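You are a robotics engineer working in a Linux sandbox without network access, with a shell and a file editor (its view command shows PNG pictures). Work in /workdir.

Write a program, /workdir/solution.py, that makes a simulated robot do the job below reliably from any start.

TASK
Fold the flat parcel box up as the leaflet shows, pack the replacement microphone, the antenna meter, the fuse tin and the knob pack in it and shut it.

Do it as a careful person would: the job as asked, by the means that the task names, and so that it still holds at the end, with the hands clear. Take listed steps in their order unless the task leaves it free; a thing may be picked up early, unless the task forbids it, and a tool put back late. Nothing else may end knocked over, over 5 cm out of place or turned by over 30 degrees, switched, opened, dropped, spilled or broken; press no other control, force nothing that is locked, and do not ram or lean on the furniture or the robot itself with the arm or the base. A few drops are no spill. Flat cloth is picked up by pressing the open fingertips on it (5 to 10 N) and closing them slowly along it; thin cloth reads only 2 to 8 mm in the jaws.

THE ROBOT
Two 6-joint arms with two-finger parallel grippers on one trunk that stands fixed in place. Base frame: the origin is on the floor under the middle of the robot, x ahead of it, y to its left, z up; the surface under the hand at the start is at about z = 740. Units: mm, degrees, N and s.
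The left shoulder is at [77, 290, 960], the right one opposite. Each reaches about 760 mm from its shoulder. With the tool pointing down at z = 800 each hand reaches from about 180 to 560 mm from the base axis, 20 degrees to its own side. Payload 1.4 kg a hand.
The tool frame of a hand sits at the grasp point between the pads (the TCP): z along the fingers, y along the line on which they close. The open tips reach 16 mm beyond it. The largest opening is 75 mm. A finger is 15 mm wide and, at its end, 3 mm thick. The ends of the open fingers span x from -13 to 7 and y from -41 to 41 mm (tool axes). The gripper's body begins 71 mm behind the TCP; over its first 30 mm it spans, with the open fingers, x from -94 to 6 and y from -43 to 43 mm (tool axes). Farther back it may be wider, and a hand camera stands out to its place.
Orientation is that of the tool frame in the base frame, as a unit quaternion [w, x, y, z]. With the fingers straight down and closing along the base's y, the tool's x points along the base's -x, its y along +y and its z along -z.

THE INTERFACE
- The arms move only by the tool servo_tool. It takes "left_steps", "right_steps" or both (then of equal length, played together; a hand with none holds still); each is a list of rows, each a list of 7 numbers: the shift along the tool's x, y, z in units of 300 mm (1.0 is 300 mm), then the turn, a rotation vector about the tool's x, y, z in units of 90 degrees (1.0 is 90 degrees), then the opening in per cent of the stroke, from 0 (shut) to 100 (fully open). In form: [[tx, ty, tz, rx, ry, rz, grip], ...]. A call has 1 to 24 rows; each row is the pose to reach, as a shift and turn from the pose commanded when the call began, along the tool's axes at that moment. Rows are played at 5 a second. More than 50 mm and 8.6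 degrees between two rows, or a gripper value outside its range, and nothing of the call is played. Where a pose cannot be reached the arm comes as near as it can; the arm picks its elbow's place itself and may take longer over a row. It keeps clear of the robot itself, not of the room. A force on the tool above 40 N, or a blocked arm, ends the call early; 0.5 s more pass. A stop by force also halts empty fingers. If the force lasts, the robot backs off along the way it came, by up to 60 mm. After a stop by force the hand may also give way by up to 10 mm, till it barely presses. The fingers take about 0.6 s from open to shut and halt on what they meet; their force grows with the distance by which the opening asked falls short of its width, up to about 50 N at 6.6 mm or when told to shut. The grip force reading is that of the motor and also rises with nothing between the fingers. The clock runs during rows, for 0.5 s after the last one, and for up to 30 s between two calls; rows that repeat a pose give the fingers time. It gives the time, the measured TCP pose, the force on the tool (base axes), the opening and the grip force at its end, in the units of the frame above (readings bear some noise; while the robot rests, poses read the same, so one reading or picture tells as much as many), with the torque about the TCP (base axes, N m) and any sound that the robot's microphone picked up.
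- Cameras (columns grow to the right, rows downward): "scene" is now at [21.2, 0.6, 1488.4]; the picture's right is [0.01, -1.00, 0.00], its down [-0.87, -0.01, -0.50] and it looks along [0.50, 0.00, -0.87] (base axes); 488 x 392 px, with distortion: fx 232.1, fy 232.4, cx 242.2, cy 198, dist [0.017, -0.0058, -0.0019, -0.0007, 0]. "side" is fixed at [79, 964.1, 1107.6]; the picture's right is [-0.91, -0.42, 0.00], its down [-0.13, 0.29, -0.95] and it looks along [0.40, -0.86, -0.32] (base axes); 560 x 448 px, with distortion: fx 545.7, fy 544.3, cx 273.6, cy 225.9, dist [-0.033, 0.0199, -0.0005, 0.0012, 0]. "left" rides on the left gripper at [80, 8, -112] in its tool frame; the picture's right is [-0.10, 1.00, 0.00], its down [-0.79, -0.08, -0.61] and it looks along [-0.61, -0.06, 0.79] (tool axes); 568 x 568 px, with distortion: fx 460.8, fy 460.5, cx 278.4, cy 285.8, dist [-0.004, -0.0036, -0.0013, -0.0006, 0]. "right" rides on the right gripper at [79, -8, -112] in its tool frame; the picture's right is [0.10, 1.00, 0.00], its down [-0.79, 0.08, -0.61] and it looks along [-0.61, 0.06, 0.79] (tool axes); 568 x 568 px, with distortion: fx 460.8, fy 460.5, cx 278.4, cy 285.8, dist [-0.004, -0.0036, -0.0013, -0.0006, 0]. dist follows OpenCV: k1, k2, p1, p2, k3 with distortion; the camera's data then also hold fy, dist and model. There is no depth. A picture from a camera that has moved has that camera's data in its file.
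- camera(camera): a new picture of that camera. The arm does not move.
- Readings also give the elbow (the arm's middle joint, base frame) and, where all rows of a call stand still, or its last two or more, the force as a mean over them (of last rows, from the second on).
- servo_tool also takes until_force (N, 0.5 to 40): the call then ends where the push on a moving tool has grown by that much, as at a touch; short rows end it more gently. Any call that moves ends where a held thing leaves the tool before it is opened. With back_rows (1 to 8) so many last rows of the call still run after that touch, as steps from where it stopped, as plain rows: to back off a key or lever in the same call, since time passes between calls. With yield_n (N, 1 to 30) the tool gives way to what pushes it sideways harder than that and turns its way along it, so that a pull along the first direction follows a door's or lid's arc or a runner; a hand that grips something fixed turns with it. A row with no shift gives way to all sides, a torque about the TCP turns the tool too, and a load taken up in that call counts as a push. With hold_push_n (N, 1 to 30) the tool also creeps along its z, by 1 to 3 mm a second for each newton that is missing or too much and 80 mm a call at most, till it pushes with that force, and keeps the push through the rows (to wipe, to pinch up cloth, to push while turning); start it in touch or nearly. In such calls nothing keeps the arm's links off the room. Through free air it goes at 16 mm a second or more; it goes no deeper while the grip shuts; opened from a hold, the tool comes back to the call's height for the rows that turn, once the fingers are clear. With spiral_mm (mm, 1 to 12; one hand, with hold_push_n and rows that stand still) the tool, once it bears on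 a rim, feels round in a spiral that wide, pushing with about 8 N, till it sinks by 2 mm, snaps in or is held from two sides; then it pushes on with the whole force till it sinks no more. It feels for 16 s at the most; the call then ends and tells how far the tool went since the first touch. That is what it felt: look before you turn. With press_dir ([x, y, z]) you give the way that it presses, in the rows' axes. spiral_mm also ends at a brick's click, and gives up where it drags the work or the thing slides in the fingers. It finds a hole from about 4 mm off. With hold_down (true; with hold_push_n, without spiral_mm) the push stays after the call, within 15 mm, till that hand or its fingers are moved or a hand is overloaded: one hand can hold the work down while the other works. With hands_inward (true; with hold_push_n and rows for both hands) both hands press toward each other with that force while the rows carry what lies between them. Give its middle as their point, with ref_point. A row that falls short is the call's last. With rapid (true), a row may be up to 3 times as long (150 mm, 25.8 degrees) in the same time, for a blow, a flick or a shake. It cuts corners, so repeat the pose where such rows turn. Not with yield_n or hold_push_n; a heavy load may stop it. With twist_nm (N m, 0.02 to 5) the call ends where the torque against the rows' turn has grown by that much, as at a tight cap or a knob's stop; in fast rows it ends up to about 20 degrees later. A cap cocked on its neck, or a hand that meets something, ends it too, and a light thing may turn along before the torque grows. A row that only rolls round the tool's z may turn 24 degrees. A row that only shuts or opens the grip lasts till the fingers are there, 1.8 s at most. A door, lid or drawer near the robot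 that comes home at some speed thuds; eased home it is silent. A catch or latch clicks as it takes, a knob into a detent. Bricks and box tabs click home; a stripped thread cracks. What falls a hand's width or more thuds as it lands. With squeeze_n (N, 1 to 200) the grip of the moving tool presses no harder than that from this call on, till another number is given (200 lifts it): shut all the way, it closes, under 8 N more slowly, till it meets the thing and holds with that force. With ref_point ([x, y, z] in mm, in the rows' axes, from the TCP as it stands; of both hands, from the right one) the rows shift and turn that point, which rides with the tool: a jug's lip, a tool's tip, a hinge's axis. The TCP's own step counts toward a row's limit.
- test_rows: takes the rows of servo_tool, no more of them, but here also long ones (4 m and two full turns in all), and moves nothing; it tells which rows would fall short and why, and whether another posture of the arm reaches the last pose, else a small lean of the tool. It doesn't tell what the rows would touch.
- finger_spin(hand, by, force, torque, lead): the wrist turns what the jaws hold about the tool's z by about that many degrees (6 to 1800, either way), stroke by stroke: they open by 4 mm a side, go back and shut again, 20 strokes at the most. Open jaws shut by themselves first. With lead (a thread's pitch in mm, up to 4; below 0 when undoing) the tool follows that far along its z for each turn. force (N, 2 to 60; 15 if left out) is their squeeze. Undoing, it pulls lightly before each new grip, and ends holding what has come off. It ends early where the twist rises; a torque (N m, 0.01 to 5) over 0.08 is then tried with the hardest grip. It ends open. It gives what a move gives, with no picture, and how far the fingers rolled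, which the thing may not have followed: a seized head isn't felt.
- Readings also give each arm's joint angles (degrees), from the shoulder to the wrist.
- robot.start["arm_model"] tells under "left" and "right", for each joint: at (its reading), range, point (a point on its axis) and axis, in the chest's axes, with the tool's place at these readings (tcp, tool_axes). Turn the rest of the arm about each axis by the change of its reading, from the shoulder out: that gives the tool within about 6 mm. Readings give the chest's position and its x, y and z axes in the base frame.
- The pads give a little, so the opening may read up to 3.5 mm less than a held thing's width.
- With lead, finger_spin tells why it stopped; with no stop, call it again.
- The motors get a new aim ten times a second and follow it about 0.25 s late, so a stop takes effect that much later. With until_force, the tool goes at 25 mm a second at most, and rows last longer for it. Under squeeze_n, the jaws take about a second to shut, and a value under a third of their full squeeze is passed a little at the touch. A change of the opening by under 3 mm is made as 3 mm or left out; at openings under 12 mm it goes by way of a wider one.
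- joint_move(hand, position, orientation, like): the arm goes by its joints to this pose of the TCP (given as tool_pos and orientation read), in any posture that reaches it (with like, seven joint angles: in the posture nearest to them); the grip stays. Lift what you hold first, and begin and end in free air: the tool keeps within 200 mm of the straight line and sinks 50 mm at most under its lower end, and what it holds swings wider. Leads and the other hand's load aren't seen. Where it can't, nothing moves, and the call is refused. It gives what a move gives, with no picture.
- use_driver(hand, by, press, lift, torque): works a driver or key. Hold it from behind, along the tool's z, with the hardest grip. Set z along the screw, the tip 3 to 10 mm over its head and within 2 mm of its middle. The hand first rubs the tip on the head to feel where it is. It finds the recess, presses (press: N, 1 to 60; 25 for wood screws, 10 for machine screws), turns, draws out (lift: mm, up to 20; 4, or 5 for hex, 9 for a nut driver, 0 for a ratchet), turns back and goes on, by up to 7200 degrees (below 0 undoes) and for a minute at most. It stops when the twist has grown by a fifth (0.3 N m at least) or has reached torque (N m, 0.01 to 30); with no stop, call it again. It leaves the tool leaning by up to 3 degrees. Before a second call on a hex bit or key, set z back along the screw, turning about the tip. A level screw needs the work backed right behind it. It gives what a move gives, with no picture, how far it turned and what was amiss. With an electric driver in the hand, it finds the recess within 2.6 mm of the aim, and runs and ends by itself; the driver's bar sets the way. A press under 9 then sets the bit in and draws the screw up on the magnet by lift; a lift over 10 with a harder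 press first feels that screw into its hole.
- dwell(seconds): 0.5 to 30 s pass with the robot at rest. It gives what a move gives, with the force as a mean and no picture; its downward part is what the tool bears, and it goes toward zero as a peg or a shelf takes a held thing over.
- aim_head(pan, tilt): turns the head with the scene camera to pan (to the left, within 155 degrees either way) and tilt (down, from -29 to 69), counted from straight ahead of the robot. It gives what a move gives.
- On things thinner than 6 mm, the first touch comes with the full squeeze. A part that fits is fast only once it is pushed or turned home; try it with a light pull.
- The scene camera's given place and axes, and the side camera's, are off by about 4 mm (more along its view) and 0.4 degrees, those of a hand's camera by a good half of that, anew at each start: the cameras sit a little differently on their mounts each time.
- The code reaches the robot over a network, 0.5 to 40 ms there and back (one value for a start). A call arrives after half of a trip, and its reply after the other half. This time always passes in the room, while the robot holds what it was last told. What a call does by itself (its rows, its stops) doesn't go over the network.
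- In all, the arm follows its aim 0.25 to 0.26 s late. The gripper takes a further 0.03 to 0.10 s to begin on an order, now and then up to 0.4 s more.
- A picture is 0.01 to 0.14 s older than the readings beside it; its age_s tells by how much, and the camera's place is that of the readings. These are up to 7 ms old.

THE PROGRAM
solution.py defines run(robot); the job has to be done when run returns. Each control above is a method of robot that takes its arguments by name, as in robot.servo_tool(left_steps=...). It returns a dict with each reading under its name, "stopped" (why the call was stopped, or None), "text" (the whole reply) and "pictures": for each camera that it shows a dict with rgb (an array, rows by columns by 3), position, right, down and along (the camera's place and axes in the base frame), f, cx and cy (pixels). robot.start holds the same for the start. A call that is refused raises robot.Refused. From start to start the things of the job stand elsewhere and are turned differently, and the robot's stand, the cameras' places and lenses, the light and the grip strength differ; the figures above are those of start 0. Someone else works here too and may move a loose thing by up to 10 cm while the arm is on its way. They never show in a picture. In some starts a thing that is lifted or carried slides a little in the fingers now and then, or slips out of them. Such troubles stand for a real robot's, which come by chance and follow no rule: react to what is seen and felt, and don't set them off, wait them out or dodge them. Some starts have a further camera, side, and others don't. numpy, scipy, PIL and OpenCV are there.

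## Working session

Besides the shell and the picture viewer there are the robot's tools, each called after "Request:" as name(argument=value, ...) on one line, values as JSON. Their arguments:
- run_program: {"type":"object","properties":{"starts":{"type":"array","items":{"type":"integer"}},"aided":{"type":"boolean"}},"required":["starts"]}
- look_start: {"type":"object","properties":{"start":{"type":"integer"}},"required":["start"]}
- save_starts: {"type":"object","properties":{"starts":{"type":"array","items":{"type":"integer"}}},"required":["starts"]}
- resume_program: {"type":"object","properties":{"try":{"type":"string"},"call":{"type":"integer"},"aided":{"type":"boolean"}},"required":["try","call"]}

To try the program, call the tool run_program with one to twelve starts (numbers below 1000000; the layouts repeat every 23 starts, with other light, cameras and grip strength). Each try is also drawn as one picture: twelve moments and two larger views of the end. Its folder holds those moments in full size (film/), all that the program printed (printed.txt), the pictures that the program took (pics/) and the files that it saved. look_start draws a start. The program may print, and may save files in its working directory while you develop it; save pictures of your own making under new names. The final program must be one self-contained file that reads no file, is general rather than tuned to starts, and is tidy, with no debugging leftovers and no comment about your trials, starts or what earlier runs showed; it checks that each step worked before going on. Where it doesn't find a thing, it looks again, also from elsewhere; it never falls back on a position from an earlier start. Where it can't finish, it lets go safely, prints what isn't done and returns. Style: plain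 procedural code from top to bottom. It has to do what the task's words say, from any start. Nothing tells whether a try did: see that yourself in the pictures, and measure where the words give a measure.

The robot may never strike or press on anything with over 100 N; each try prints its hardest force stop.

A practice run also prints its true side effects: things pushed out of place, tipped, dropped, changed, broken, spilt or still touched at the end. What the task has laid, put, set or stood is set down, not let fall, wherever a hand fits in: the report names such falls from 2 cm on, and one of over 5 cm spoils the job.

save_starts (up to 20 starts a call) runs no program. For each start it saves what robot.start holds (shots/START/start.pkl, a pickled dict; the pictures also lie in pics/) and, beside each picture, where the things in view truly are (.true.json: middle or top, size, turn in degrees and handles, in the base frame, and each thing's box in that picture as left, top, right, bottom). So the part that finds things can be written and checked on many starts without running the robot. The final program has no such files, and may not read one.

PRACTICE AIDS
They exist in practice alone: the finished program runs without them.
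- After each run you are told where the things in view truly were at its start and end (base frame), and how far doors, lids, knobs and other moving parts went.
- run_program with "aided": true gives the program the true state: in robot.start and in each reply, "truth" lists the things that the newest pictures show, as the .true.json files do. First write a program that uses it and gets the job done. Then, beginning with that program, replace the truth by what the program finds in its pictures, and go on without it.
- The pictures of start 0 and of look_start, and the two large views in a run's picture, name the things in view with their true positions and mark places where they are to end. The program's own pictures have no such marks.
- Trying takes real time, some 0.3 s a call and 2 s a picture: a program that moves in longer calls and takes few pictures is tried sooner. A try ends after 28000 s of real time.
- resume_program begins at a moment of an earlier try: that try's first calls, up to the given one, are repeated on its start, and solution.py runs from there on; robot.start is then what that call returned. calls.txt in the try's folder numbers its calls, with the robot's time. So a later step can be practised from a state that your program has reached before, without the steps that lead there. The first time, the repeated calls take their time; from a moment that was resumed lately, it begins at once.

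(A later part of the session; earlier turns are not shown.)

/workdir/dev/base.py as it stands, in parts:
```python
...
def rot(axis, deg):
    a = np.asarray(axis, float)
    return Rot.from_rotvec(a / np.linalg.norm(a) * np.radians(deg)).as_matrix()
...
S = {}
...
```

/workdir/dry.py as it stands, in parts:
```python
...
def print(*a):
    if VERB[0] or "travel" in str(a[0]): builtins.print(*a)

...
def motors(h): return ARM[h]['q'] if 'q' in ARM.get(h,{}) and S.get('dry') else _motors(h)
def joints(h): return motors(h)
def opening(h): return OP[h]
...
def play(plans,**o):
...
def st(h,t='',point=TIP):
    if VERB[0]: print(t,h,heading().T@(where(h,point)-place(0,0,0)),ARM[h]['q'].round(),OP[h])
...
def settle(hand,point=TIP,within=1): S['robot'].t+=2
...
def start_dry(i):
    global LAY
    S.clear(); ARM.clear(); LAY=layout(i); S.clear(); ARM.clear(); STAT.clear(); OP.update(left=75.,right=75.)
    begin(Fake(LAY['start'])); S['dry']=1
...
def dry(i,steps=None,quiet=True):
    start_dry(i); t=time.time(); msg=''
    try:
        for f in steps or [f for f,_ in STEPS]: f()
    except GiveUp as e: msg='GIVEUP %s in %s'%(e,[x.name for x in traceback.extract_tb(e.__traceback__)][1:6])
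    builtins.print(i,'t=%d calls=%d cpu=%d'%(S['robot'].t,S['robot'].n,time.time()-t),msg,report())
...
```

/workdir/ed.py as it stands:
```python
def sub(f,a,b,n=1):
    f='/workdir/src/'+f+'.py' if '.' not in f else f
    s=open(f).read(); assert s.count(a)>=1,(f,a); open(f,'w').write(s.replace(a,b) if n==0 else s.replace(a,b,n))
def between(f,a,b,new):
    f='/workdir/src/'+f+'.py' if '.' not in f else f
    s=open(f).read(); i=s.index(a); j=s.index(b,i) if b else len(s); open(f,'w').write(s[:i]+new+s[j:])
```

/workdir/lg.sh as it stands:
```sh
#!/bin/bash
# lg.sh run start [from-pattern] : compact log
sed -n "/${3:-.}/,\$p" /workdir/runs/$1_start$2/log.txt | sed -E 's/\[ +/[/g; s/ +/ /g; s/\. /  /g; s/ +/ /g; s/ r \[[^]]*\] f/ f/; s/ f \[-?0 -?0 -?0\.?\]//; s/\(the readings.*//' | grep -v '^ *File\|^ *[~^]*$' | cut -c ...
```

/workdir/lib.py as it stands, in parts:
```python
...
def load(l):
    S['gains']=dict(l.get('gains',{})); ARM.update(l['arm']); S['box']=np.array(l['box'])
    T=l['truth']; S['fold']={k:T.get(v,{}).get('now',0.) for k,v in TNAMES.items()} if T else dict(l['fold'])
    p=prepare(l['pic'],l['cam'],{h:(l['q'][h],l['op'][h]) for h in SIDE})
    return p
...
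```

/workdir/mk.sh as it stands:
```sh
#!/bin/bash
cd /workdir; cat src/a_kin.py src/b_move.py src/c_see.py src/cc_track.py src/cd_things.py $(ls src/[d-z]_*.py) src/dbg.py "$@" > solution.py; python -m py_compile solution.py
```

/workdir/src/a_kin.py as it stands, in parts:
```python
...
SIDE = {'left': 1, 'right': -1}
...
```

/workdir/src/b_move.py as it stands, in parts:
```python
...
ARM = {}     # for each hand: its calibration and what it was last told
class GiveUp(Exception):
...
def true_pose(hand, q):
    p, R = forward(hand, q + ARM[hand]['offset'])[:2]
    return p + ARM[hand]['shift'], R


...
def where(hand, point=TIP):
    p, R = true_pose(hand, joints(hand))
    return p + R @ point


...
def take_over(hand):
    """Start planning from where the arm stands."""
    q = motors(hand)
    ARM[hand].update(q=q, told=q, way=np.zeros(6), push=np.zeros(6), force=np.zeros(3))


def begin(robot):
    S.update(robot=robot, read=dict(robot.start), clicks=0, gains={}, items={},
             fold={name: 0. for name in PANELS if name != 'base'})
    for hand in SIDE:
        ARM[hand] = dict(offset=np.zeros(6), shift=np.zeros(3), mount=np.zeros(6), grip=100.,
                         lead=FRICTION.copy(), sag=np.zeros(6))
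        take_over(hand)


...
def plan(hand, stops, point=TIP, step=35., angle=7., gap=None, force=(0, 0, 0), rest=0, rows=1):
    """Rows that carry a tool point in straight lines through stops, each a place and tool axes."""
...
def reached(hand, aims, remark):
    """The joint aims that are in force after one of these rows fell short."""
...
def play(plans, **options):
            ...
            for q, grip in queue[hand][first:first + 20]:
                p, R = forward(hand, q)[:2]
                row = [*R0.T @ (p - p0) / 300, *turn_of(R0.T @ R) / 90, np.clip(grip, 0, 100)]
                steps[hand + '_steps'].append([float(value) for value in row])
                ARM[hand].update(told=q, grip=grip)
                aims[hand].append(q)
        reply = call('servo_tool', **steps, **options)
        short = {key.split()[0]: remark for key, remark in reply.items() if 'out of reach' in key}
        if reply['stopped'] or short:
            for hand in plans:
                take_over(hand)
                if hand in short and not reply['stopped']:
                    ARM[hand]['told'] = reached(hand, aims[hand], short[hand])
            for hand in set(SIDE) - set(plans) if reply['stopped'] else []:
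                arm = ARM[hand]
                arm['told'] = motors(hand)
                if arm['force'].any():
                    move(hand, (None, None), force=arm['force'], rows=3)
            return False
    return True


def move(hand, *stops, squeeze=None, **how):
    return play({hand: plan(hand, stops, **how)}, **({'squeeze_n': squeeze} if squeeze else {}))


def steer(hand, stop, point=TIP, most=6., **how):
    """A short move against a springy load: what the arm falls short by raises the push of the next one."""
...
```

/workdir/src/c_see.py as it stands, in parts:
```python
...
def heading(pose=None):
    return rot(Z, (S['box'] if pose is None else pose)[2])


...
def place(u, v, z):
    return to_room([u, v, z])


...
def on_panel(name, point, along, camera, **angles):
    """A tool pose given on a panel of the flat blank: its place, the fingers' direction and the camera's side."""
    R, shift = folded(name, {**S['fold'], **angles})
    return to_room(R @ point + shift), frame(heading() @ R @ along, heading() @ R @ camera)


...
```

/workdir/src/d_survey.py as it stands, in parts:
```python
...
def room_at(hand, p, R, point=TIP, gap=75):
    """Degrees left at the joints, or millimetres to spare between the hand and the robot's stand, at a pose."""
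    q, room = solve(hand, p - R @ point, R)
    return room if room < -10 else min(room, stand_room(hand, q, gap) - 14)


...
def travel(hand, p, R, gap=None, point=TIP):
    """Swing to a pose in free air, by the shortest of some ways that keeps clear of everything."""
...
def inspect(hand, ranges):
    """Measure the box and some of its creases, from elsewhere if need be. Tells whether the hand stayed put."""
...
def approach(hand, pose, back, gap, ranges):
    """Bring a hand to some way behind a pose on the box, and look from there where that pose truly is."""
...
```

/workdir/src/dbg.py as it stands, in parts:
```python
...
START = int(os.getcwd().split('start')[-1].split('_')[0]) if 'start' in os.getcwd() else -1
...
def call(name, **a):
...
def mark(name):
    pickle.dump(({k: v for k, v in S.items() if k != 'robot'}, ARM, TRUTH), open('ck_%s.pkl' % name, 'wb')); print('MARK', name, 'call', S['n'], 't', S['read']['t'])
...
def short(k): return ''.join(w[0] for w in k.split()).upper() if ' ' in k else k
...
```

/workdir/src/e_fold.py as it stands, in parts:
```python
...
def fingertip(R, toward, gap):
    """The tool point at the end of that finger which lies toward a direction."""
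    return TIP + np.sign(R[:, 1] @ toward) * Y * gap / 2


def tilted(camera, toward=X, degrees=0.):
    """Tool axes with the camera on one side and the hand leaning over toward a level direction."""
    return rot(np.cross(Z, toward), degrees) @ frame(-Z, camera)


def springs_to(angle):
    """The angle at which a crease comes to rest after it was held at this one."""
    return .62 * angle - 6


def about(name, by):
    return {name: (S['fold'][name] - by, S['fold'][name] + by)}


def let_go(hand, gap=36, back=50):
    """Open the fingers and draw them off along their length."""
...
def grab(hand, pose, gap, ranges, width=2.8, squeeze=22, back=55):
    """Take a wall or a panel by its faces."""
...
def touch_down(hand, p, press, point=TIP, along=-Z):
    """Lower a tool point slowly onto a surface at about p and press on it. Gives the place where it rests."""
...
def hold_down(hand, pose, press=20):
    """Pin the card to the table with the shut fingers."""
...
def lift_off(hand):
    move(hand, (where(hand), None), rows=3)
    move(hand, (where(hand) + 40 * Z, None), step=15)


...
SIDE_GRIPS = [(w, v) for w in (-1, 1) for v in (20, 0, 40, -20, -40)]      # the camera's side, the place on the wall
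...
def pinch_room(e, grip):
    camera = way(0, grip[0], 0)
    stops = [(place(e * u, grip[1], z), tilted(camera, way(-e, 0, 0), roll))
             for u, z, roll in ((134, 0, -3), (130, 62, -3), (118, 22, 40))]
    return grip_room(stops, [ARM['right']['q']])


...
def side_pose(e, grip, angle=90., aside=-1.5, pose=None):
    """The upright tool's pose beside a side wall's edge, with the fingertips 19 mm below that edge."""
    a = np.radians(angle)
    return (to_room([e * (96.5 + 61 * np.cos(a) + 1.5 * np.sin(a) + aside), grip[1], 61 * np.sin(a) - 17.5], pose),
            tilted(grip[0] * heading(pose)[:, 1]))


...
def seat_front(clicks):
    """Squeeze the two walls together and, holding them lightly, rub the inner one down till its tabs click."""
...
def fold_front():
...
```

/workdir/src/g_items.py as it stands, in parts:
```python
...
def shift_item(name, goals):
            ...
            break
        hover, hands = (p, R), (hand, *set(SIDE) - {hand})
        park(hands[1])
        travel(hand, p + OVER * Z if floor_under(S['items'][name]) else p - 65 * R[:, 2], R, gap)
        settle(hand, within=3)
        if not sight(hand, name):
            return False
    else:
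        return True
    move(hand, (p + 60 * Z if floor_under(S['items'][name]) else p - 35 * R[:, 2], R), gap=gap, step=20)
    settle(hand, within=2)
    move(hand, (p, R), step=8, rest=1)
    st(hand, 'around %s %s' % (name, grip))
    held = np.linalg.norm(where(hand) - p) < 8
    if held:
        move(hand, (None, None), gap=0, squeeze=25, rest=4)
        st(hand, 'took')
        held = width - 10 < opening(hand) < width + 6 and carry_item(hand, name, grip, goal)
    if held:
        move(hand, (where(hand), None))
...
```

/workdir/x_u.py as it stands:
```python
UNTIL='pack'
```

```bash
cd /workdir && for s in 0 1 2 3 5 12 14 16 18 19; do echo "== $s"; ./lg.sh 053 $s | grep -E '^\[[0-9]+\] (press|sq|roll [0-9]+) l' | sed -E 's/ box \[.*//; s/ f \[[^]]*\]//; s/ e \[[^]]*\]//; s/ l \[/ [/' | tr '\n' '|' | sed 's/|\[[0-9]*\] press/\n press/g; s/\[[0-9]*\] //g'; echo; done; grep -n "^17[5-8]\b" -A3 runs/053_start21/calls.txt | cut -c1-400 | head -20
```

```text
== 0
press [-94.8 21.6 0.2] op 74.8 0.2|sq [-97.7 22.5 0.4] op 61.5 6.8|roll 44 [-106.2 18.3 3.5] op 0.0 22.6
 press [-95.8 20.8 0.5] op 74.8 0.1|sq [-98.8 21.7 0.6] op 61.0 8.2|roll 44 [-104.7 18.5 4.2] op 0.0 0.1 LS=6
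 press [-97 22.9 0.4] op 74.6 0.0|sq [-100.7 23.1 0.7] op 58.8 11.2|roll 44 [-100 24 3.5] op 55.3 8.8 LS=53
 press [-94.9 20.8 0.4] op 69.0 0.5 LS=24|sq [-99.9 21.4 1.6] op 51.7 5.1 LS=26|roll 44 [-96.9 21.8 2.5] op 50.3 4.6 LS=73
 press [89.3 39.1 -2.9] op 74.6 0.0 LBE=0? LFE=0 LS=84|sq [93.5 37.7 -2 ] op 63.8 4.8 RS=1|roll 44 [96.4 37.8 1 ] op 55.3 9.6 RS=47
 press [88.4 39.4 -2.5] op 71.7 0.0 RS=22|sq [97.3 38.3 -0.9] op 53.2 6.6 RS=23|roll 44 [92.7 38.2 0.4] op 50.7 8.1 RS=70|
== 1
press [-98.3 44.1 1 ] op 75.0 0.0|sq [-100.5 43.6 1 ] op 58.0 10.9|roll 43 [-96.5 42.6 3.4] op 57.4 7.3 LS=44
 press [-97.2 42.8 0.7] op 70.8 0.0 LS=20|sq [-98 43.4 0.9] op 57.4 7.1|roll 43 [-95.7 42.1 5.7] op 51.0 6.9 LS=67
 press [91.1 39.1 0.2] op 74.8 0.0 LBE=-6? LFE=-5 LS=85|sq [94.9 38.9 1 ] op 61.6 7.8|roll 44 [93.6 39.8 2.7] op 0.0 8.1 RS=3
 press [90.8 40.3 0.9] op 74.5 0.0|sq [96.1 40.6 0.8] op 58.5 6.9|roll 44 [91.7 42.7 3.1] op 57.1 8.8 RS=50
 press [91 37.9 0.8] op 70.6 0.2 RS=20|sq [96.3 37.6 1.1] op 55.7 4.8|roll 44 [91.1 39.9 2.7] op 53.2 4.9 RS=69
 press [-14.8 283.9 3.5] op 66.9 0.1|sq [-15.1 289.5 2.7] op 51.5 7.0 LF=1|roll 44 [-15.2 290.9 5.1] op 48.2 6.7 LF=48|
== 2
press [-98.4 43.7 0.8] op 74.8 0.0|sq [-102.3 42.1 0.6] op 58.0 8.7|roll 39 [-100.6 41.4 2.8] op 57.4 5.3 LS=40
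 press [-98.4 43.6 0.8] op 71.7 0.1 LS=18|sq [-102.7 43.1 0.6] op 56.3 5.3|roll 39 [-101.7 43.1 4.8] op 55.2 4.7 LS=55
 press [-96.6 44.2 1 ] op 67.8 0.0 LS=25|sq [-100.3 43.7 0.9] op 52.9 7.6|roll 39 [-99.5 43 4.1] op 49.6 5.6 LS=68
 press [90.7 39.2 -0.6] op 74.8 0.5 LBE=-5? LFE=-5 LS=85 WT=1|sq [92.7 38.6 0.2] op 64.1 5.2|roll 44 [97.8 42.8 0.7] op 0.0 43.6
 press [88.4 39.7 -0.5] op 75.0 0.1|sq [97.2 39.4 -0 ] op 58.0 6.5 RS=4|roll 44 [96 40 2.7] op 55.2 7.8 RS=51
 press [90.6 39.8 -0.2] op 72.0 0.8 RS=21|sq [97.1 39.8 0.4] op 54.0 7.0 RS=23|roll 44 [95.2 40 2.5] op 51.0 7.9 RS=71|
== 3
press [-94.9 42.2 2.9] op 74.9 0.1|sq [-99.1 41.8 2.3] op 60.8 5.9|roll 44 [-105.7 37.7 5.1] op 0.0 0.0
 press [-94.9 42.6 2.5] op 74.9 0.0|sq [-99.3 42.5 2.4] op 59.0 11.9|roll 44 [-98.8 40 5.2] op 55.8 9.7 LS=45
 press [-96.3 42.8 2.4] op 71.6 0.0 LS=18|sq [-100.1 41.6 2.7] op 56.2 9.9|roll 44 [-99 39.5 5.4] op 52.6 9.0 LS=65
 press [87 40 0.1] op 74.5 0.1 LBE=-5? LFE=-5 LS=85|sq [95.9 41.3 0.3] op 60.8 5.7|roll 44 [95.4 41.1 3.4] op 0.0 0.0 RS=0
 press [87.7 39.6 1.1] op 74.5 0.1|sq [96.1 38.4 1.2] op 59.8 4.6|roll 44 [93.4 42.2 3.2] op 56.9 5.7 RS=47
 press [89.9 39.6 0.4] op 71.6 0.1 RS=22|sq [97.6 38.6 1.4] op 53.3 7.4 RS=24|roll 44 [92.6 40.8 5.1] op 49.7 11.7 RS=72|
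== 5
press [-95.2 43 3.4] op 74.7 0.0|sq [-103.2 43.3 2.6] op 55.9 10.2|roll 40 [-99.8 41.2 4.3] op 55.9 9.5 LS=42
 press [-95.6 44.5 3 ] op 70.6 0.0 LS=18|sq [-99.1 43.6 2.6] op 58.0 5.1|roll 40 [-99.2 41.7 4.7] op 52.8 9.4 LS=61
 press [89 40 -0.] op 74.2 0.0 LBE=-5? LFE=-5 LS=85|sq [93.8 39.2 -0.1] op 61.5 7.1|roll 44 [94.2 41.9 2.3] op 0.0 0.2 RS=2
 press [88.7 39.4 0.3] op 74.5 0.1|sq [94 38.1 -0.1] op 60.3 6.0|roll 44 [91.8 40.3 3.6] op 56.9 9.2 RS=48
 press [87.8 41.1 0.1] op 70.3 0.0 RS=20|sq [96 40.7 0.1] op 55.0 8.2|roll 44 [91.3 43.6 3.5] op 53.2 5.9 RS=68|
== 12
press [89.3 42.5 -3.5] op 75.0 0.2|sq [97.7 41.6 -1.7] op 58.2 5.4|roll 44 [91.1 41.6 2.5] op 55.7 9.2 RS=47
 press [88.8 43 -3.2] op 70.6 0.0 RS=19|sq [96.7 42.3 -1.6] op 55.4 10.4 RS=20|roll 44 [91.6 41.7 2.7] op 53.1 11.8 RS=67
 press [-95.4 39.7 3.7] op 75.0 0.1 RBE=-2? RFE=-2 RS=85|sq [-99.5 39.1 3.4] op 59.1 10.9|roll 44 [-98.6 38.7 2.9] op 57.0 6.6 LS=47
 press [-94.8 40.1 3.7] op 70.8 0.0 LS=22|sq [-99.6 39.8 3.3] op 54.5 6.1|roll 44 [-98.5 39.1 4.7] op 49.9 5.5 LS=71|
== 14
press [-97.5 40.1 2.3] op 74.6 0.0|sq [-101.6 40.1 1.8] op 57.8 6.0|roll 39 [-106.8 38.8 4.8] op 0.0 0.0 LS=13
 press [-98.5 39.9 1.8] op 74.6 0.1|sq [-102.2 39.3 2.2] op 56.8 7.3|roll 39 [-98.8 38.9 2.7] op 56.4 4.7 LS=54
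 press [91.3 44 -0.8] op 74.9 0.1 LBE=-5? LFE=-5 LS=85|sq [107.6 42.6 0.9] op 48.5 5.0 RS=4
 press [92 40.6 -0.4] op 74.6 0.4 RS=0|sq [133.1 42.8 0.1] op 0.0 19.5
 press [91 44.2 -0.1] op 74.6 1.0|sq [95.3 45.3 -0.2] op 60.1 4.9|roll 44 [92.6 44.4 2.7] op 56.8 5.6 RS=46
 press [89.4 42.4 -0.2] op 71.0 0.1 RS=21|sq [92.8 42.3 -0.4] op 57.4 4.2|roll 44 [91.3 42.2 3.3] op 51.8 8.2 RS=71|
== 16
press [-98.8 18.7 -1.6] op 75.0 0.1|sq [-101.4 18.8 -1.3] op 57.8 5.5|roll 44 [-107 21.3 2.6] op 0.0 8.5
 press [-100 17.7 -1.7] op 74.8 0.1 LS=1|sq [-102 18.3 -1.2] op 57.8 5.8|roll 44 [-100 18.4 2.5] op 55.4 10.3 LS=48
 press [-97 19 -1.4] op 68.9 0.1 LS=22|sq [-100.1 18 -1.4] op 54.6 6.8|roll 44 [-97.9 19.5 2.2] op 51.2 5.7 LS=70
 press [88.7 41.3 -1.8] op 74.3 0.1 LBE=0? LFE=0 LS=84|sq [95.8 41.7 -1.1] op 61.1 8.2|roll 44 [95.5 42.9 -0.2] op 0.0 39.2 RS=5
 press [89.6 41.9 -2.2] op 74.5 0.0|sq [97.6 41.7 -0.6] op 58.2 5.8|roll 44 [92.8 41.8 0.6] op 55.2 6.5 RS=52
 press [88.8 42.3 -2.5] op 71.6 0.1 RS=21|sq [98.5 41.5 -0.6] op 53.8 5.0 RS=22|roll 44 [93.5 41.7 0.4] op 51.4 9.7 RS=70|
== 18
press [-101 -44.8 -0.4] op 75.0 0.1|sq [-102.4 -44.7 -0.1] op 57.6 5.9|roll 44 [-97.9 -42.6 2.6] op 57.4 5.7 LS=45
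 press [-99 -42.1 -0.1] op 70.7 0.6 LS=16|sq [-103.6 -42.1 0 ] op 56.0 5.8|roll 44 [-99.5 -40.6 2.6] op 54.9 4.1 LS=64
 press [89.5 43.1 -2.7] op 74.9 0.0 LBE=-5? LFE=-5 LS=85|sq [97.2 42.9 -0.9] op 60.0 4.5|roll 44 [94 41.7 0.8] op 55.9 6.7 RS=46
 press [90.4 41.8 -2.5] op 70.9 0.0 RS=21|sq [97 41.8 -1.4] op 55.1 9.6|roll 44 [92.9 41.2 1.1] op 51.9 9.2 RS=69
 press [-12.9 285.3 0.9] op 65.9 0.1|sq [-12.7 290.2 1 ] op 50.9 6.4|roll 44 [-12.7 289.3 3.3] op 48.3 8.4 LF=47|
== 19
press [88.4 22.8 -3.6] op 75.0 0.0|sq [101.5 22.9 -2.1] op 52.2 4.9 RS=1|roll 44 [98.2 24.1 5.9] op 0.0 40.6 RS=0
 press [87.8 22.3 -3.9] op 74.9 0.0|sq [96.8 22.2 -2.6] op 57.4 17.4|roll 44 [86.7 22.8 2 ] op 56.4 6.4 RS=47
 press [87.2 23.4 -3 ] op 70.1 0.0 RS=17|sq [99.1 22.9 -0.8] op 51.3 6.7 RS=20|roll 44 [91.6 22.6 10.8] op 52.4 5.8 RS=66
 press [84.3 20.9 -3.6] op 70.1 0.0 RS=25|sq [96.1 21.9 -1.9] op 50.4 4.7 RS=29|roll 44 [85.7 22.1 1.2] op 49.0 11.3 RS=77
 press [-95 43.1 7.8] op 75.0 0.8 RBE=-2? RFE=-2 RS=84|sq [-100.7 42.3 6.5] op 58.1 5.6|roll 44 [-100.5 40.7 4.8] op 55.9 9.6 LS=46
 press [-88.9 37.1 8.5] op 70.9 0.1 LS=21|sq [-98.2 36.1 6.3] op 55.5 7.4|roll 44 [-98.7 34.5 4.1] op 51.9 5.3 LS=69|
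175:175 246.4 s servo_tool
176:176 248.0 s servo_tool
177:177 248.7 s servo_tool
178:178 250.6 s servo_tool
179-179 251.4 s servo_tool
180-180 252.1 s servo_tool
181-181 253.0 s servo_tool
```

```bash
cd /workdir && grep -h NOTE runs/*/log.txt | grep -v "None \[('heard'" | sed -E 's/[0-9]+(\.[0-9]+)?/N/g' | sort | uniq -c | sort -rn | cut -c1-420 | head -12; grep -l joint_move old/* old/*/* dev/* *.py 2>/dev/null | head; python - <<'E'
import pickle, numpy as np
np.set_printoptions(precision=1, suppress=True, linewidth=200)
C=pickle.load(open('/workdir/runs/053_start21/calls.pkl','rb'))
import re
rows=[l.split() for l in open('/workdir/runs/053_start21/calls.txt')]
ns=[int(r[0]) for r in rows if r[0].isdigit() and 'servo_tool' in r]
for n,c in zip(ns,C):
    if 174<=n<=193:
        told,q,way,j,f,m,push=c['left']; print(n,'told-j',told-j,'way',way,'f',f)
E
```

```text
     21   NOTE N None [('left hand out of reach, approached as far as the arm can', "row N (row N: the arm would meet the robot's body; short by N mm and N degrees)")]
     14   NOTE N stopped in row N (left hand): the held thing left the tool; the commanded pose is now the measured one []
     11   NOTE N stopped in row N (right hand): the held thing left the tool; the commanded pose is now the measured one []
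      5   NOTE N stopped in row N (left hand): the force on the tool passed its limit at N N (the readings are from after the stop); the commanded pose is now the measured one []
      4   NOTE N stopped in row N (right hand): the arm was blocked (hand on something outside); the commanded pose is now the measured one []
      3   NOTE N None [('left hand out of reach, approached as far as the arm can', 'row N (row N: the arm would meet the other arm; short by N mm and N degrees)')]
      2   NOTE N None [('right hand out of reach, approached as far as the arm can', 'row N (row N: the arm would meet the other arm; short by N mm and N degrees)')]
      1   NOTE N stopped in row N (right hand): the force on the tool passed its limit at N N (the readings are from after the stop); the commanded pose is now the measured one []
      1   NOTE N stopped in row N (right hand): the arm was blocked; the commanded pose is now the measured one []
dev/base.py
174 told-j [-0.6  1.3 -1.5 -5.9  1.  -1.7] way [-1.  1. -1.  1. -1. -1.] f [-5.3, -0.3, 4.6]
175 told-j [-0.6  1.3 -1.5 -5.9  1.  -1.6] way [-1.  1. -1.  1. -1. -1.] f [-5.7, -0.8, 4.3]
176 told-j [ 0.1 -0.1  0.2 -9.4  4.9 -0.7] way [ 1. -1.  1. -1.  1.  1.] f [0.0, -1.6, 7.6]
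177 told-j [ 4.2 -7.4  7.1 -3.3  1.1  3.9] way [ 1. -1.  1.  1. -1.  1.] f [-2.4, -0.6, 1.9]
178 told-j [ 1.5 -1.1 -3.   7.3 -1.   2.9] way [ 1. -1. -1.  1.  1.  1.] f [0.4, 1.1, -1.6]
179 told-j [ 1.7 -2.  -1.1  4.  -0.6  3.3] way [ 1. -1.  1. -1.  1.  1.] f [2.3, -1.5, -0.8]
180 told-j [ 1.5 -1.9 -1.3  4.5 -1.4  2.7] way [ 1. -1.  1. -1.  1.  1.] f [3.2, -1.7, -1.3]
181 told-j [ 1.1 -1.6 -2.9  5.8 -2.9  2.6] way [ 1. -1. -1.  1. -1.  1.] f [0.0, 1.2, -0.7]
182 told-j [ 1.2  0.1 -2.8  5.6 -3.   2.3] way [ 1.  1. -1.  1. -1.  1.] f [-2.3, 2.5, 1.0]
183 told-j [ 1.2 -1.7 -3.1  5.6 -2.9  2.5] way [ 1. -1. -1.  1. -1.  1.] f [0.5, 1.6, -2.2]
184 told-j [ 1.2 -1.7 -3.   5.5 -2.9  2.7] way [ 1. -1. -1.  1. -1.  1.] f [0.8, 0.7, -3.2]
186 told-j [ 1.1 -0.4 -0.2  2.6 -2.7  1.9] way [-1.  1.  1. -1. -1. -1.] f [-0.3, -0.2, 4.2]
187 told-j [ 1.1 -0.4 -0.2  2.6 -2.7  2. ] way [-1.  1.  1. -1. -1. -1.] f [-0.3, -0.8, 2.4]
188 told-j [ 1.7 -2.5 -2.3  4.6 -2.7  3.3] way [ 1. -1. -1.  1. -1.  1.] f [-0.1, 1.5, -1.5]
189 told-j [ 1.6 -2.7 -2.2  4.9 -2.7  3. ] way [ 1. -1. -1.  1. -1.  1.] f [0.7, 0.2, -1.1]
190 told-j [ 1.2 -2.4 -0.8  4.9 -2.7  2.9] way [-1. -1.  1.  1. -1.  1.] f [1.8, -0.9, -2.0]
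191 told-j [ 1.9 -0.2 -2.3  4.9 -2.7  2.9] way [ 1.  1. -1.  1. -1.  1.] f [-1.3, 2.1, 0.3]
192 told-j [ 1.9 -0.4 -1.1  2.9 -2.7  2.9] way [ 1.   1.   0.3 -1.  -1.   1. ] f [-1.0, 1.5, 3.6]
193 told-j [ 1.8  1.7  0.2  0.4 -3.8  2.9] way [ 1.  1.  1. -1. -1.  1.] f [-0.5, 3.0, 19.0]
```

```bash
cd /workdir && cat ed.py && grep -n "joint_move" -B3 -A6 dev/base.py | head -40; cp -r src old/src_0945 && python - <<'E'
from ed import *
between('e_fold', "# The inner fingertip's way over the front wall's top", "def seat_front", '''# The inner fingertip's way down the inner wall (v, z), with the hand's lean and opening.
ROLL = [(-43, 66.5, 28, 42), (-40.5, 58, 20, 42), (-39.5, 47, 10, 41), (-43, 35, 4, 37), (-50, 24, 0, 30), (-58, 19, 0, 22)]
FRONT_RANGES = {'front': (0, 95), 'inner': (-55, 95)}


def front_pose(v, z, lean, u=-10):
    return place(u, v, z), rot(way(0, 1, 0), -15) @ tilted(way(-1, 0, 0), way(0, -1, 0), lean)


def lift_front():
    """The left hand tips the box by a side wall, so that the right one gets under the front and bends it up."""
    hand, under = 'right', lambda v, z: front_pose(v, z, 28, -50)
    for height in 34, 44, 54:
        grab('left', lambda: side_pose(-1, (1, 15)), 44, {}, squeeze=30)
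        approach(hand, lambda: under(-228, 12), 45, 0, {})
        wall = where('left')
        move('left', (wall + height * Z, None), step=8, rest=1)
        st('left', 'tipped')
        move(hand, under(-226, 11), step=12)
        settle(hand, within=2)
        move(hand, under(-200, 9), under(-193, 24), step=6)
        st(hand, 'under')
        move('left', (wall, None), step=6)
        move('left', (None, None), force=-15 * Z, rows=3)
        st('left', 'down')
        move(hand, under(-178, 50), under(-152, 73), step=4, force=way(0, 1.2, .5))
        call('dwell', seconds=2)
        st(hand, 'lifted')
        move(hand, under(-185, 48), under(-225, 52), step=10)
        let_go('left', 40)
        S['fold']['front'] = 20
        inspect(hand, {'front': (-3, 50)})
        if S['fold']['front'] > 8:
            return
    raise GiveUp('the front wall could not be raised')


def scoop_front():
    """Push the whole front upright, so that it stays half way up."""
    hand = 'right'
    move(hand, approach(hand, lambda: front_pose(-222, 10, 28), 35, 0, {}), front_pose(-200, 9, 28), step=8)
    move(hand, front_pose(-192, 28, 28), front_pose(-178, 50, 28), step=4, force=way(0, 1.2, .3))
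    for v, z in (-150, 74), (-118, 86), (-90, 87), (-80, 86):
        steer(hand, front_pose(v, z, 28), step=6)
    call('dwell', seconds=2)
    st(hand, 'up')
    move(hand, front_pose(-118, 86, 28), front_pose(-150, 76, 28), front_pose(-195, 95, 28), step=12)
    S['fold']['front'] = springs_to(90)


def crease_top():
    """Clamp the inner wall and the narrow top together, so that rolling the hand breaks the crease below them."""
    hand, pose = 'right', lambda **angles: on_panel('top', [-20, -143.2, 0], [.36, .93, 0], -X, **angles)
    grab(hand, pose, 34, about('front', 25), squeeze=25, back=80)
    start = np.array([S['fold']['front'], S['fold']['top'] + S['fold']['inner']])
    for front, top in np.linspace(start, (8, 112), 8)[1:]:
        steer(hand, pose(front=front, top=top), most=9, step=5, angle=3)
        st(hand, 'crease')
    call('dwell', seconds=4)
    S['fold'].update(front=42, top=60, inner=0)
    move(hand, pose(front=25, top=86), pose(), step=8)
    st(hand, 'back')
    let_go(hand, 34, 80)


def roll_front():
    """Push the front wall upright and roll the inner wall down over it, with the outer finger backing the wall."""
    hand, gap = 'right', ROLL[0][3]
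    inner = lambda gap: fingertip(front_pose(0, 0, 0)[1], way(0, 1, 0), gap)
    names = 'front', 'top', 'inner'

    def behind(share, off=0.):
        angles = {name: S['fold'][name] + share * (end - S['fold'][name]) for name, end in zip(names, (88, 72, 0))}
        return on_panel('inner', [-10, -170, -1.5 - off], Y, -X, **angles)[0], front_pose(0, 0, 42 - 12 * share)[1]

    p, R = behind(0, 12)
    travel(hand, p - 45 * R[:, 2], R, gap, inner(gap))
    settle(hand, within=3)
    move(hand, (p, R), point=inner(gap), step=10)
    for share in np.linspace(0, 1, 7):
        steer(hand, behind(share), point=inner(gap), step=5)
    st(hand, 'up', inner(gap))
    for v, z, lean, gap in ROLL:
        steer(hand, front_pose(v, z, lean), point=inner(gap), gap=gap, step=4, angle=3, most=10, squeeze=200)
        st(hand, 'roll %d' % z, inner(gap))


''')
between('e_fold', "def fold_front():", None, '''def fold_front():
    hand = 'right'
    lift_front()
    mark('lifted')
    hold_down('left', lambda: (place(0, 50, 0), tilted(way(0, 1, 0), way(0, 1, 0), 30)), 24)
    scoop_front()
    clicks = S['clicks'] + 2
    for _ in range(5):
        if S['fold']['top'] + S['fold']['inner'] < 30:
            crease_top()
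        else:
            roll_front()
            seat_front(clicks)
            if S['clicks'] >= clicks:
                break
        travel(hand, *front_pose(-175, 105, 25), 42)
        settle(hand, within=4)
        inspect(hand, FRONT_RANGES)
    else:
        raise GiveUp('the tabs of the front wall did not click home')
    S['fold'].update(front=90, top=81, inner=99)
    lift_off('left')
''')
E
cat > t41.py <<'E'
exec(open('/workdir/dry.py').read().split("if __name__")[0])
start_dry(3)
for x in (384,396):
  S['box']=np.array([x,175,0.])
  for u in (-10,-20,-40,-60):
    for p in (15,21,27):
      d=[np.sin(np.radians(p)),np.cos(np.radians(p)),0]
      builtins.print(x,u,p,[int(room_at('right',*on_panel('top',[u,-143.2,0],d,-X,front=f,top=t))) for f,t in ((48,0),(30,50),(8,112),(25,86),(42,60))])
E
python t41.py
```

```text
def sub(f,a,b,n=1):
    f='/workdir/src/'+f+'.py' if '.' not in f else f
    s=open(f).read(); assert s.count(a)>=1,(f,a); open(f,'w').write(s.replace(a,b) if n==0 else s.replace(a,b,n))
def between(f,a,b,new):
    f='/workdir/src/'+f+'.py' if '.' not in f else f
    s=open(f).read(); i=s.index(a); j=s.index(b,i) if b else len(s); open(f,'w').write(s[:i]+new+s[j:])
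89-def go(h, p=None, R=None, g=None, **kw):
90-    return path(h, [(p, R, g)], **kw)
91-def jgo(h, p, R):
92:    r = S['robot'].joint_move(hand=h, position=[float(x) for x in p], orientation=R2q(R))
93-    S['last'] = r; S[h]['p'] = np.array(p, float); S[h]['R'] = R
94-    return r
95-def frame(z, xhint):
96-    z = unit(z); x = unit(np.asarray(xhint, float) - z * np.dot(xhint, z)); return np.array([x, np.cross(z, x), z]).T
97-def cam(c):
98-    r = S['robot'].camera(camera=c); S['last'] = {**S['last'], **r}
384 -10 15 [57, 55, -10, 3, 13]
384 -10 21 [51, 55, -6, 11, 21]
384 -10 27 [42, 42, 6, 19, 30]
384 -20 15 [55, 58, -10, 5, 16]
384 -20 21 [43, 46, 0, 13, 24]
384 -20 27 [32, 32, 8, 21, 32]
384 -40 15 [35, 44, -10, 11, 21]
384 -40 21 [23, 27, 5, 18, 29]
384 -40 27 [12, 12, 12, 12, 15]
384 -60 15 [15, 24, 1, 15, 25]
384 -60 21 [3, 11, 3, 3, 15]
384 -60 27 [-7, -6, -7, -7, 0]
396 -10 15 [60, 50, -12, 0, 10]
396 -10 21 [54, 60, -10, 8, 18]
396 -10 27 [49, 54, 3, 16, 27]
396 -20 15 [57, 54, -10, 2, 13]
396 -20 21 [52, 57, -10, 10, 21]
396 -20 27 [44, 44, 5, 18, 29]
396 -40 15 [47, 56, -10, 7, 18]
396 -40 21 [35, 38, 2, 15, 26]
396 -40 27 [24, 24, 10, 23, 26]
396 -60 15 [27, 36, -2, 13, 23]
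396 -60 21 [15, 21, 6, 15, 26]
396 -60 27 [4, 4, 4, 4, 8]
```

```bash
cd /workdir && python - <<'E'
from ed import *
sub('e_fold',"on_panel('top', [-20, -143.2, 0], [.36, .93, 0], -X, **angles)","on_panel('top', [-25, -143.8, 0], [.42, .91, 0], -X, **angles)")
sub('b_move','''def begin(robot):''','''def anchor(hand):
    """After a stop it is not known what the arm was last told: tell it to stay where it is."""
    arm, read = ARM[hand], S['read']
    arm['told'] = motors(hand)
    try:
        call('joint_move', hand=hand, position=read[hand + '_tool_pos'], orientation=read[hand + '_orientation'],
             like=read[hand + '_joint angles'])
    except S['robot'].Refused as reason:
        print('   anchor refused', reason)


def begin(robot):''')
between('b_move',"        if reply['stopped'] or short:","    return True\n\n\ndef move",'''        if reply['stopped'] or short:
            for hand in plans:
                take_over(hand)
                if hand in short:
                    ARM[hand]['told'] = reached(hand, aims[hand], short[hand])
            for hand in SIDE if reply['stopped'] else []:
                anchor(hand)
                if ARM[hand]['force'].any():
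                    move(hand, (None, None), force=ARM[hand]['force'], rows=3)
            return False
''')
E
cat > x_p.py <<'E'
def trial(e, v, w, bias, press, squeeze, inset=5, slide=2, goal=11):
    hand='left'; spot=(96.5*e,v,0); out=(e,0,0); camera=(0,w,0); width=61
    rolled = lambda roll: rot(np.cross(way(*out), Z), roll) @ tilted(way(*camera), way(*camera), 0)
    inner = lambda gap: fingertip(rolled(0), -way(*out), gap)
    gap=74.
    foot = place(*spot) - inset * way(*out) + 3 * Z
    move(hand, (foot + 30 * Z, rolled(bias)), (foot + 12 * Z, None), point=inner(gap), gap=gap, step=15)
    settle(hand, inner(gap))
    foot = touch_down(hand, foot, press, inner(gap)) + slide * way(*out)
    tilt=lambda: np.degrees(np.arcsin(true_pose(hand,joints(hand))[1][:,2]@way(*out)))
    loc=lambda: (heading().T@(where(hand,inner(opening(hand)))-place(0,0,0)))[[0,2]]
    s='bias %.1f press %d sq %d | press %s tilt %.1f'%(bias,press,squeeze,loc(),tilt())
    hold = dict(force=-press * Z); rows=[]
    for gap in np.linspace(gap, width + inset - 3, max(2, int((gap - width - inset + 3) / 3.2) + 1))[1:]:
        rows += plan(hand, [(foot, None)], point=inner(gap), gap=gap, rows=2, **hold)
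    play({hand: rows}, squeeze_n=200)
    move(hand, (None, None), point=inner(gap), gap=0, squeeze=squeeze, rest=2, **hold)
    gap=opening(hand); A=lambda: TRUTH['right side' if e>0 else 'left side']['now']
    s+=' | sq %s tilt %.1f op %.1f %.1f a %.1f'%(loc(),tilt(),gap,S['read']['left_gripper_force'],A())
    if gap>45:
        move(hand,(foot,rolled(goal)),point=inner(gap),angle=2.5,rest=2,**hold)
        s+=' | roll tilt %.1f op %.1f a %.1f'%(tilt(),opening(hand),A())
        if opening(hand)>40:
            call('dwell',seconds=1.5); s+=' then %.1f'%A()
    if opening(hand)>40:
        move(hand,(foot,rolled(0)),point=inner(opening(hand)),angle=5,**hold)
        move(hand, (foot + 3 * Z, None), point=inner(75), gap=75, rest=2)
    move(hand,(where(hand)+30*Z,None),step=10)
    move(hand,(None,None),gap=75,rest=1)
    print('[%d]'%S['n'],s,'rest %.1f'%A())
def AFTER():
    if START!=6: return
    global STEPS
    STEPS=[]
    hand='left'; e=1; w,v=max(SIDE_GRIPS, key=lambda grip: min(pinch_room(e, grip), 10))
    above = lambda: (place(96.5,v,0) + 32.5 * way(1,0,0), tilted(way(0,w,0)))
    for rep in range(2):
        for press,squeeze in (10,8),(18,8),(18,13),(25,16):
            approach(hand, above, 62, 75, {'far side': (-4, 30)})
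            for bias in -2.5,-4,-5.5:
                trial(e,v,w,bias,press,squeeze)
    # stop test
    move(hand,(where(hand)+20*Z,None)); settle(hand)
    play({hand: plan(hand,[(where(hand)-90*Z,None)],step=30)}, until_force=15)
    move(hand,(where(hand)+60*Z,None)); move(hand,(where(hand)+[20,20,20],None)); print('told-j',ARM[hand]['told']-joints(hand)); settle(hand); st(hand,'after stop')
E
echo "UNTIL='fold_lid'" > x_u.py; ./mk.sh x_p.py x_u.py
```

```text
(no output)
```

Request:
resume_program(try="053_start6", call=96, aided=true)

```text
start 6: the program ran to its end; ended at 782 s after 402 calls; force stops 0; side effects: none; picture: runs/054_start6/film.png
truly, at the start (base frame, mm): flat parcel box middle [345.0, 142.0, 741.0], turned 35.0 degrees; replacement microphone middle [289.0, -78.0, 752.0], turned -84.0 degrees; flat parcel box inside top [344.0, 143.0, 743.0], turned 35.0 degrees; antenna meter middle [350.0, -187.0, 751.0], turned 59.0 degrees; fuse tin middle [517.0, -87.0, 749.0], turned 25.0 degrees; knob pack middle [634.0, -25.0, 750.0], turned -70.0 degrees; flat parcel box left front ear middle [302.0, -17.0, 741.0], turned to -0.0 degrees (shut 90.0, open 0.0); flat parcel box left side middle [241.0, 68.0, 741.0], turned to 0.0 degrees (shut 90.0, open 0.0); flat parcel box back wall middle [281.0, 231.0, 741.0], turned to -0.0 degrees (shut 90.0, open 0.0); flat parcel box left back ear middle [180.0, 155.0, 741.0], turned to 0.0 degrees (shut 90.0, open 0.0); flat parcel box front wall middle [408.0, 52.0, 741.0], turned to -0.0 degrees (shut 90.0, open 0.0); flat parcel box inner wall middle [447.0, -3.0, 741.0], turned to -0.0 degrees (shut 90.0, open 0.0); flat parcel box wall top middle [428.0, 24.0,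 741.0], turned to -0.0 degrees (shut 90.0, open 0.0); flat parcel box right side middle [449.0, 215.0, 741.0], turned to -0.0 degrees (shut 90.0, open 0.0); flat parcel box right back ear middle [388.0, 301.0, 741.0], turned to 0.0 degrees (shut 90.0, open 0.0); flat parcel box lid middle [221.0, 317.0, 741.0], turned to 0.0 degrees (shut 90.0, open 0.0)
truly, at the end (base frame, mm): flat parcel box middle [376.0, 155.0, 741.0], turned 36.0 degrees; replacement microphone middle [430.0, -133.0, 752.0], turned -119.0 degrees; flat parcel box inside top [375.0, 156.0, 743.0], turned 36.0 degrees; antenna meter middle [350.0, -187.0, 751.0], turned 59.0 degrees; fuse tin middle [517.0, -87.0, 749.0], turned 25.0 degrees; knob pack middle [634.0, -25.0, 750.0], turned -70.0 degrees; flat parcel box lid flap middle [192.0, 410.0, 742.0], turned to 0.0 degrees (shut 90.0, open 0.0); flat parcel box right lid wing middle [341.0, 399.0, 742.0], turned to 0.1 degrees (shut 90.0, open 0.0); flat parcel box lid middle [250.0, 329.0, 742.0], turned to -0.1 degrees (shut 90.0, open 0.0); flat parcel box left lid wing middle [155.0, 264.0, 742.0], turned to -0.0 degrees (shut 90.0, open 0.0); flat parcel box right back ear middle [417.0, 314.0, 747.0], turned to 0.2 degrees (shut 90.0, open 0.0); flat parcel box back wall middle [311.0, 244.0, 742.0], turned to 0.1 degrees (shut 90.0, open 0.0); flat parcel box left back ear middle [211.0, 166.0, 742.0], turned to 0.1 degrees (shut 90.0, open 0.0); flat parcel box right side middle [478.0, 229.0, 747.0], turned to 10.9 degrees (shut 90.0, open 0.0); flat parcel box left side middle [273.0, 81.0, 742.0], turned to 0.1 degrees (shut 90.0, open 0.0)
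truly, parts that move: flat parcel box left front ear turns from 90 (shut) to 0 (open) degrees: -0 at the start, -0 to -0 on the way, -0 at the end; flat parcel box left side turns from 90 (shut) to 0 (open) degrees: 0 at the start, 0 to 0.1 on the way, 0.1 at the end; flat parcel box back wall turns from 90 (shut) to 0 (open) degrees: -0 at the start, -0 to 0.2 on the way, 0.1 at the end; flat parcel box left back ear turns from 90 (shut) to 0 (open) degrees: 0 at the start, 0 to 0.1 on the way, 0.1 at the end; flat parcel box front wall turns from 90 (shut) to 0 (open) degrees: -0 at the start, -0 to 0.4 on the way, 0.3 at the end; flat parcel box inner wall turns from 90 (shut) to 0 (open) degrees: -0 at the start, -0.2 to -0 on the way, -0.2 at the end; flat parcel box wall top turns from 90 (shut) to 0 (open) degrees: -0 at the start, -0.2 to -0 on the way, -0.2 at the end; flat parcel box right side turns from 90 (shut) to 0 (open) degrees: -0 at the start, -0.1 to 26.9 on the way, 10.9 at the end
DONE t 782.4 calls 498
```

Request:
resume_program(try="053_start3", call=474, aided=true)

```text
start 3: the program ran to its end; ended at 884 s after 108 calls; force stops 0; side effects: pz box is still touched; pz box roll is still touched; pz box inner is still touched; picture: runs/055_start3/film.png
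truly, at the start (base frame, mm): flat parcel box middle [463.0, 265.0, 741.0], turned 30.0 degrees; replacement microphone middle [578.0, -190.0, 752.0], turned -159.0 degrees; flat parcel box inside top [462.0, 266.0, 743.0], turned 30.0 degrees; antenna meter middle [294.0, 49.0, 751.0], turned -95.0 degrees; fuse tin middle [435.0, -74.0, 749.0], turned -24.0 degrees; knob pack middle [554.0, -66.0, 750.0], turned -92.0 degrees; flat parcel box left side middle [353.0, 202.0, 741.0], turned to 0.0 degrees (shut 90.0, open 0.0); flat parcel box left back ear middle [301.0, 293.0, 741.0], turned to 0.0 degrees (shut 90.0, open 0.0); flat parcel box back wall middle [409.0, 360.0, 741.0], turned to -0.0 degrees (shut 90.0, open 0.0); flat parcel box left front ear middle [405.0, 110.0, 741.0], turned to -0.0 degrees (shut 90.0, open 0.0); flat parcel box front wall middle [518.0, 169.0, 741.0], turned to -0.0 degrees (shut 90.0, open 0.0); flat parcel box left lid wing middle [255.0, 397.0, 741.0], turned to 0.0 degrees (shut 90.0, open 0.0); flat parcel box lid middle [357.0, 451.0, 741.0], turned to -0.0 degrees (shut 90.0, open 0.0); flat parcel box wall top middle [534.0, 140.0, 741.0], turned to -0.0 degrees (shut 90.0, open 0.0); flat parcel box right side middle [574.0, 328.0, 741.0], turned to -0.0 degrees (shut 90.0, open 0.0); flat parcel box right back ear middle [522.0, 419.0, 741.0], turned to 0.0 degrees (shut 90.0, open 0.0)
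truly, at the end (base frame, mm): flat parcel box middle [389.0, 175.0, 741.0], turned 0.0 degrees; replacement microphone middle [578.0, -190.0, 752.0], turned -159.0 degrees; flat parcel box inside top [389.0, 176.0, 743.0], turned 0.0 degrees; antenna meter middle [435.0, -200.0, 751.0], turned -91.0 degrees; fuse tin middle [407.0, -116.0, 749.0], turned -92.0 degrees; knob pack middle [554.0, -66.0, 750.0], turned -92.0 degrees; flat parcel box inner wall middle [388.0, 47.0, 788.0], turned to 9.7 degrees (shut 90.0, open 0.0); flat parcel box wall top middle [388.0, 36.0, 756.0], turned to 89.7 degrees (shut 90.0, open 0.0); flat parcel box front wall middle [388.0, 65.0, 747.0], turned to 10.3 degrees (shut 90.0, open 0.0); flat parcel box back wall middle [389.0, 284.0, 741.0], turned to 0.2 degrees (shut 90.0, open 0.0); flat parcel box left front ear middle [319.0, 98.0, 774.0], turned to 87.7 degrees (shut 90.0, open 0.0); flat parcel box left back ear middle [320.0, 252.0, 774.0], turned to 87.3 degrees (shut 90.0, open 0.0); flat parcel box right back ear middle [458.0, 251.0, 774.0], turned to 87.5 degrees (shut 90.0, open 0.0); flat parcel box right front ear middle [458.0, 97.0, 774.0], turned to 86.9 degrees (shut 90.0, open 0.0); flat parcel box left side middle [290.0, 175.0, 772.0], turned to 86.1 degrees (shut 90.0, open 0.0); flat parcel box right side middle [487.0, 174.0, 772.0], turned to 85.7 degrees (shut 90.0, open 0.0)
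truly, parts that move: flat parcel box left side turns from 90 (shut) to 0 (open) degrees: 0 at the start, 0 to 144.3 on the way, 86.1 at the end; flat parcel box left back ear turns from 90 (shut) to 0 (open) degrees: 0 at the start, -17.9 to 151.3 on the way, 87.3 at the end; flat parcel box back wall turns from 90 (shut) to 0 (open) degrees: -0 at the start, -1.9 to 0.8 on the way, 0.2 at the end; flat parcel box left front ear turns from 90 (shut) to 0 (open) degrees: -0 at the start, -17.7 to 151.8 on the way, 87.7 at the end; flat parcel box front wall turns from 90 (shut) to 0 (open) degrees: -0 at the start, -2.6 to 82 on the way, 10.3 at the end; flat parcel box left lid wing turns from 90 (shut) to 0 (open) degrees: 0 at the start, 0 to 0 on the way, 0 at the end; flat parcel box lid turns from 90 (shut) to 0 (open) degrees: -0 at the start, -0.2 to 0.1 on the way, -0.2 at the end; flat parcel box wall top turns from 90 (shut) to 0 (open) degrees: -0 at the start, -0.3 to 89.7 on the way, 89.7 at the end
FAILED in fold_front: GiveUp('the arms would touch') t 883.7 calls 582
```

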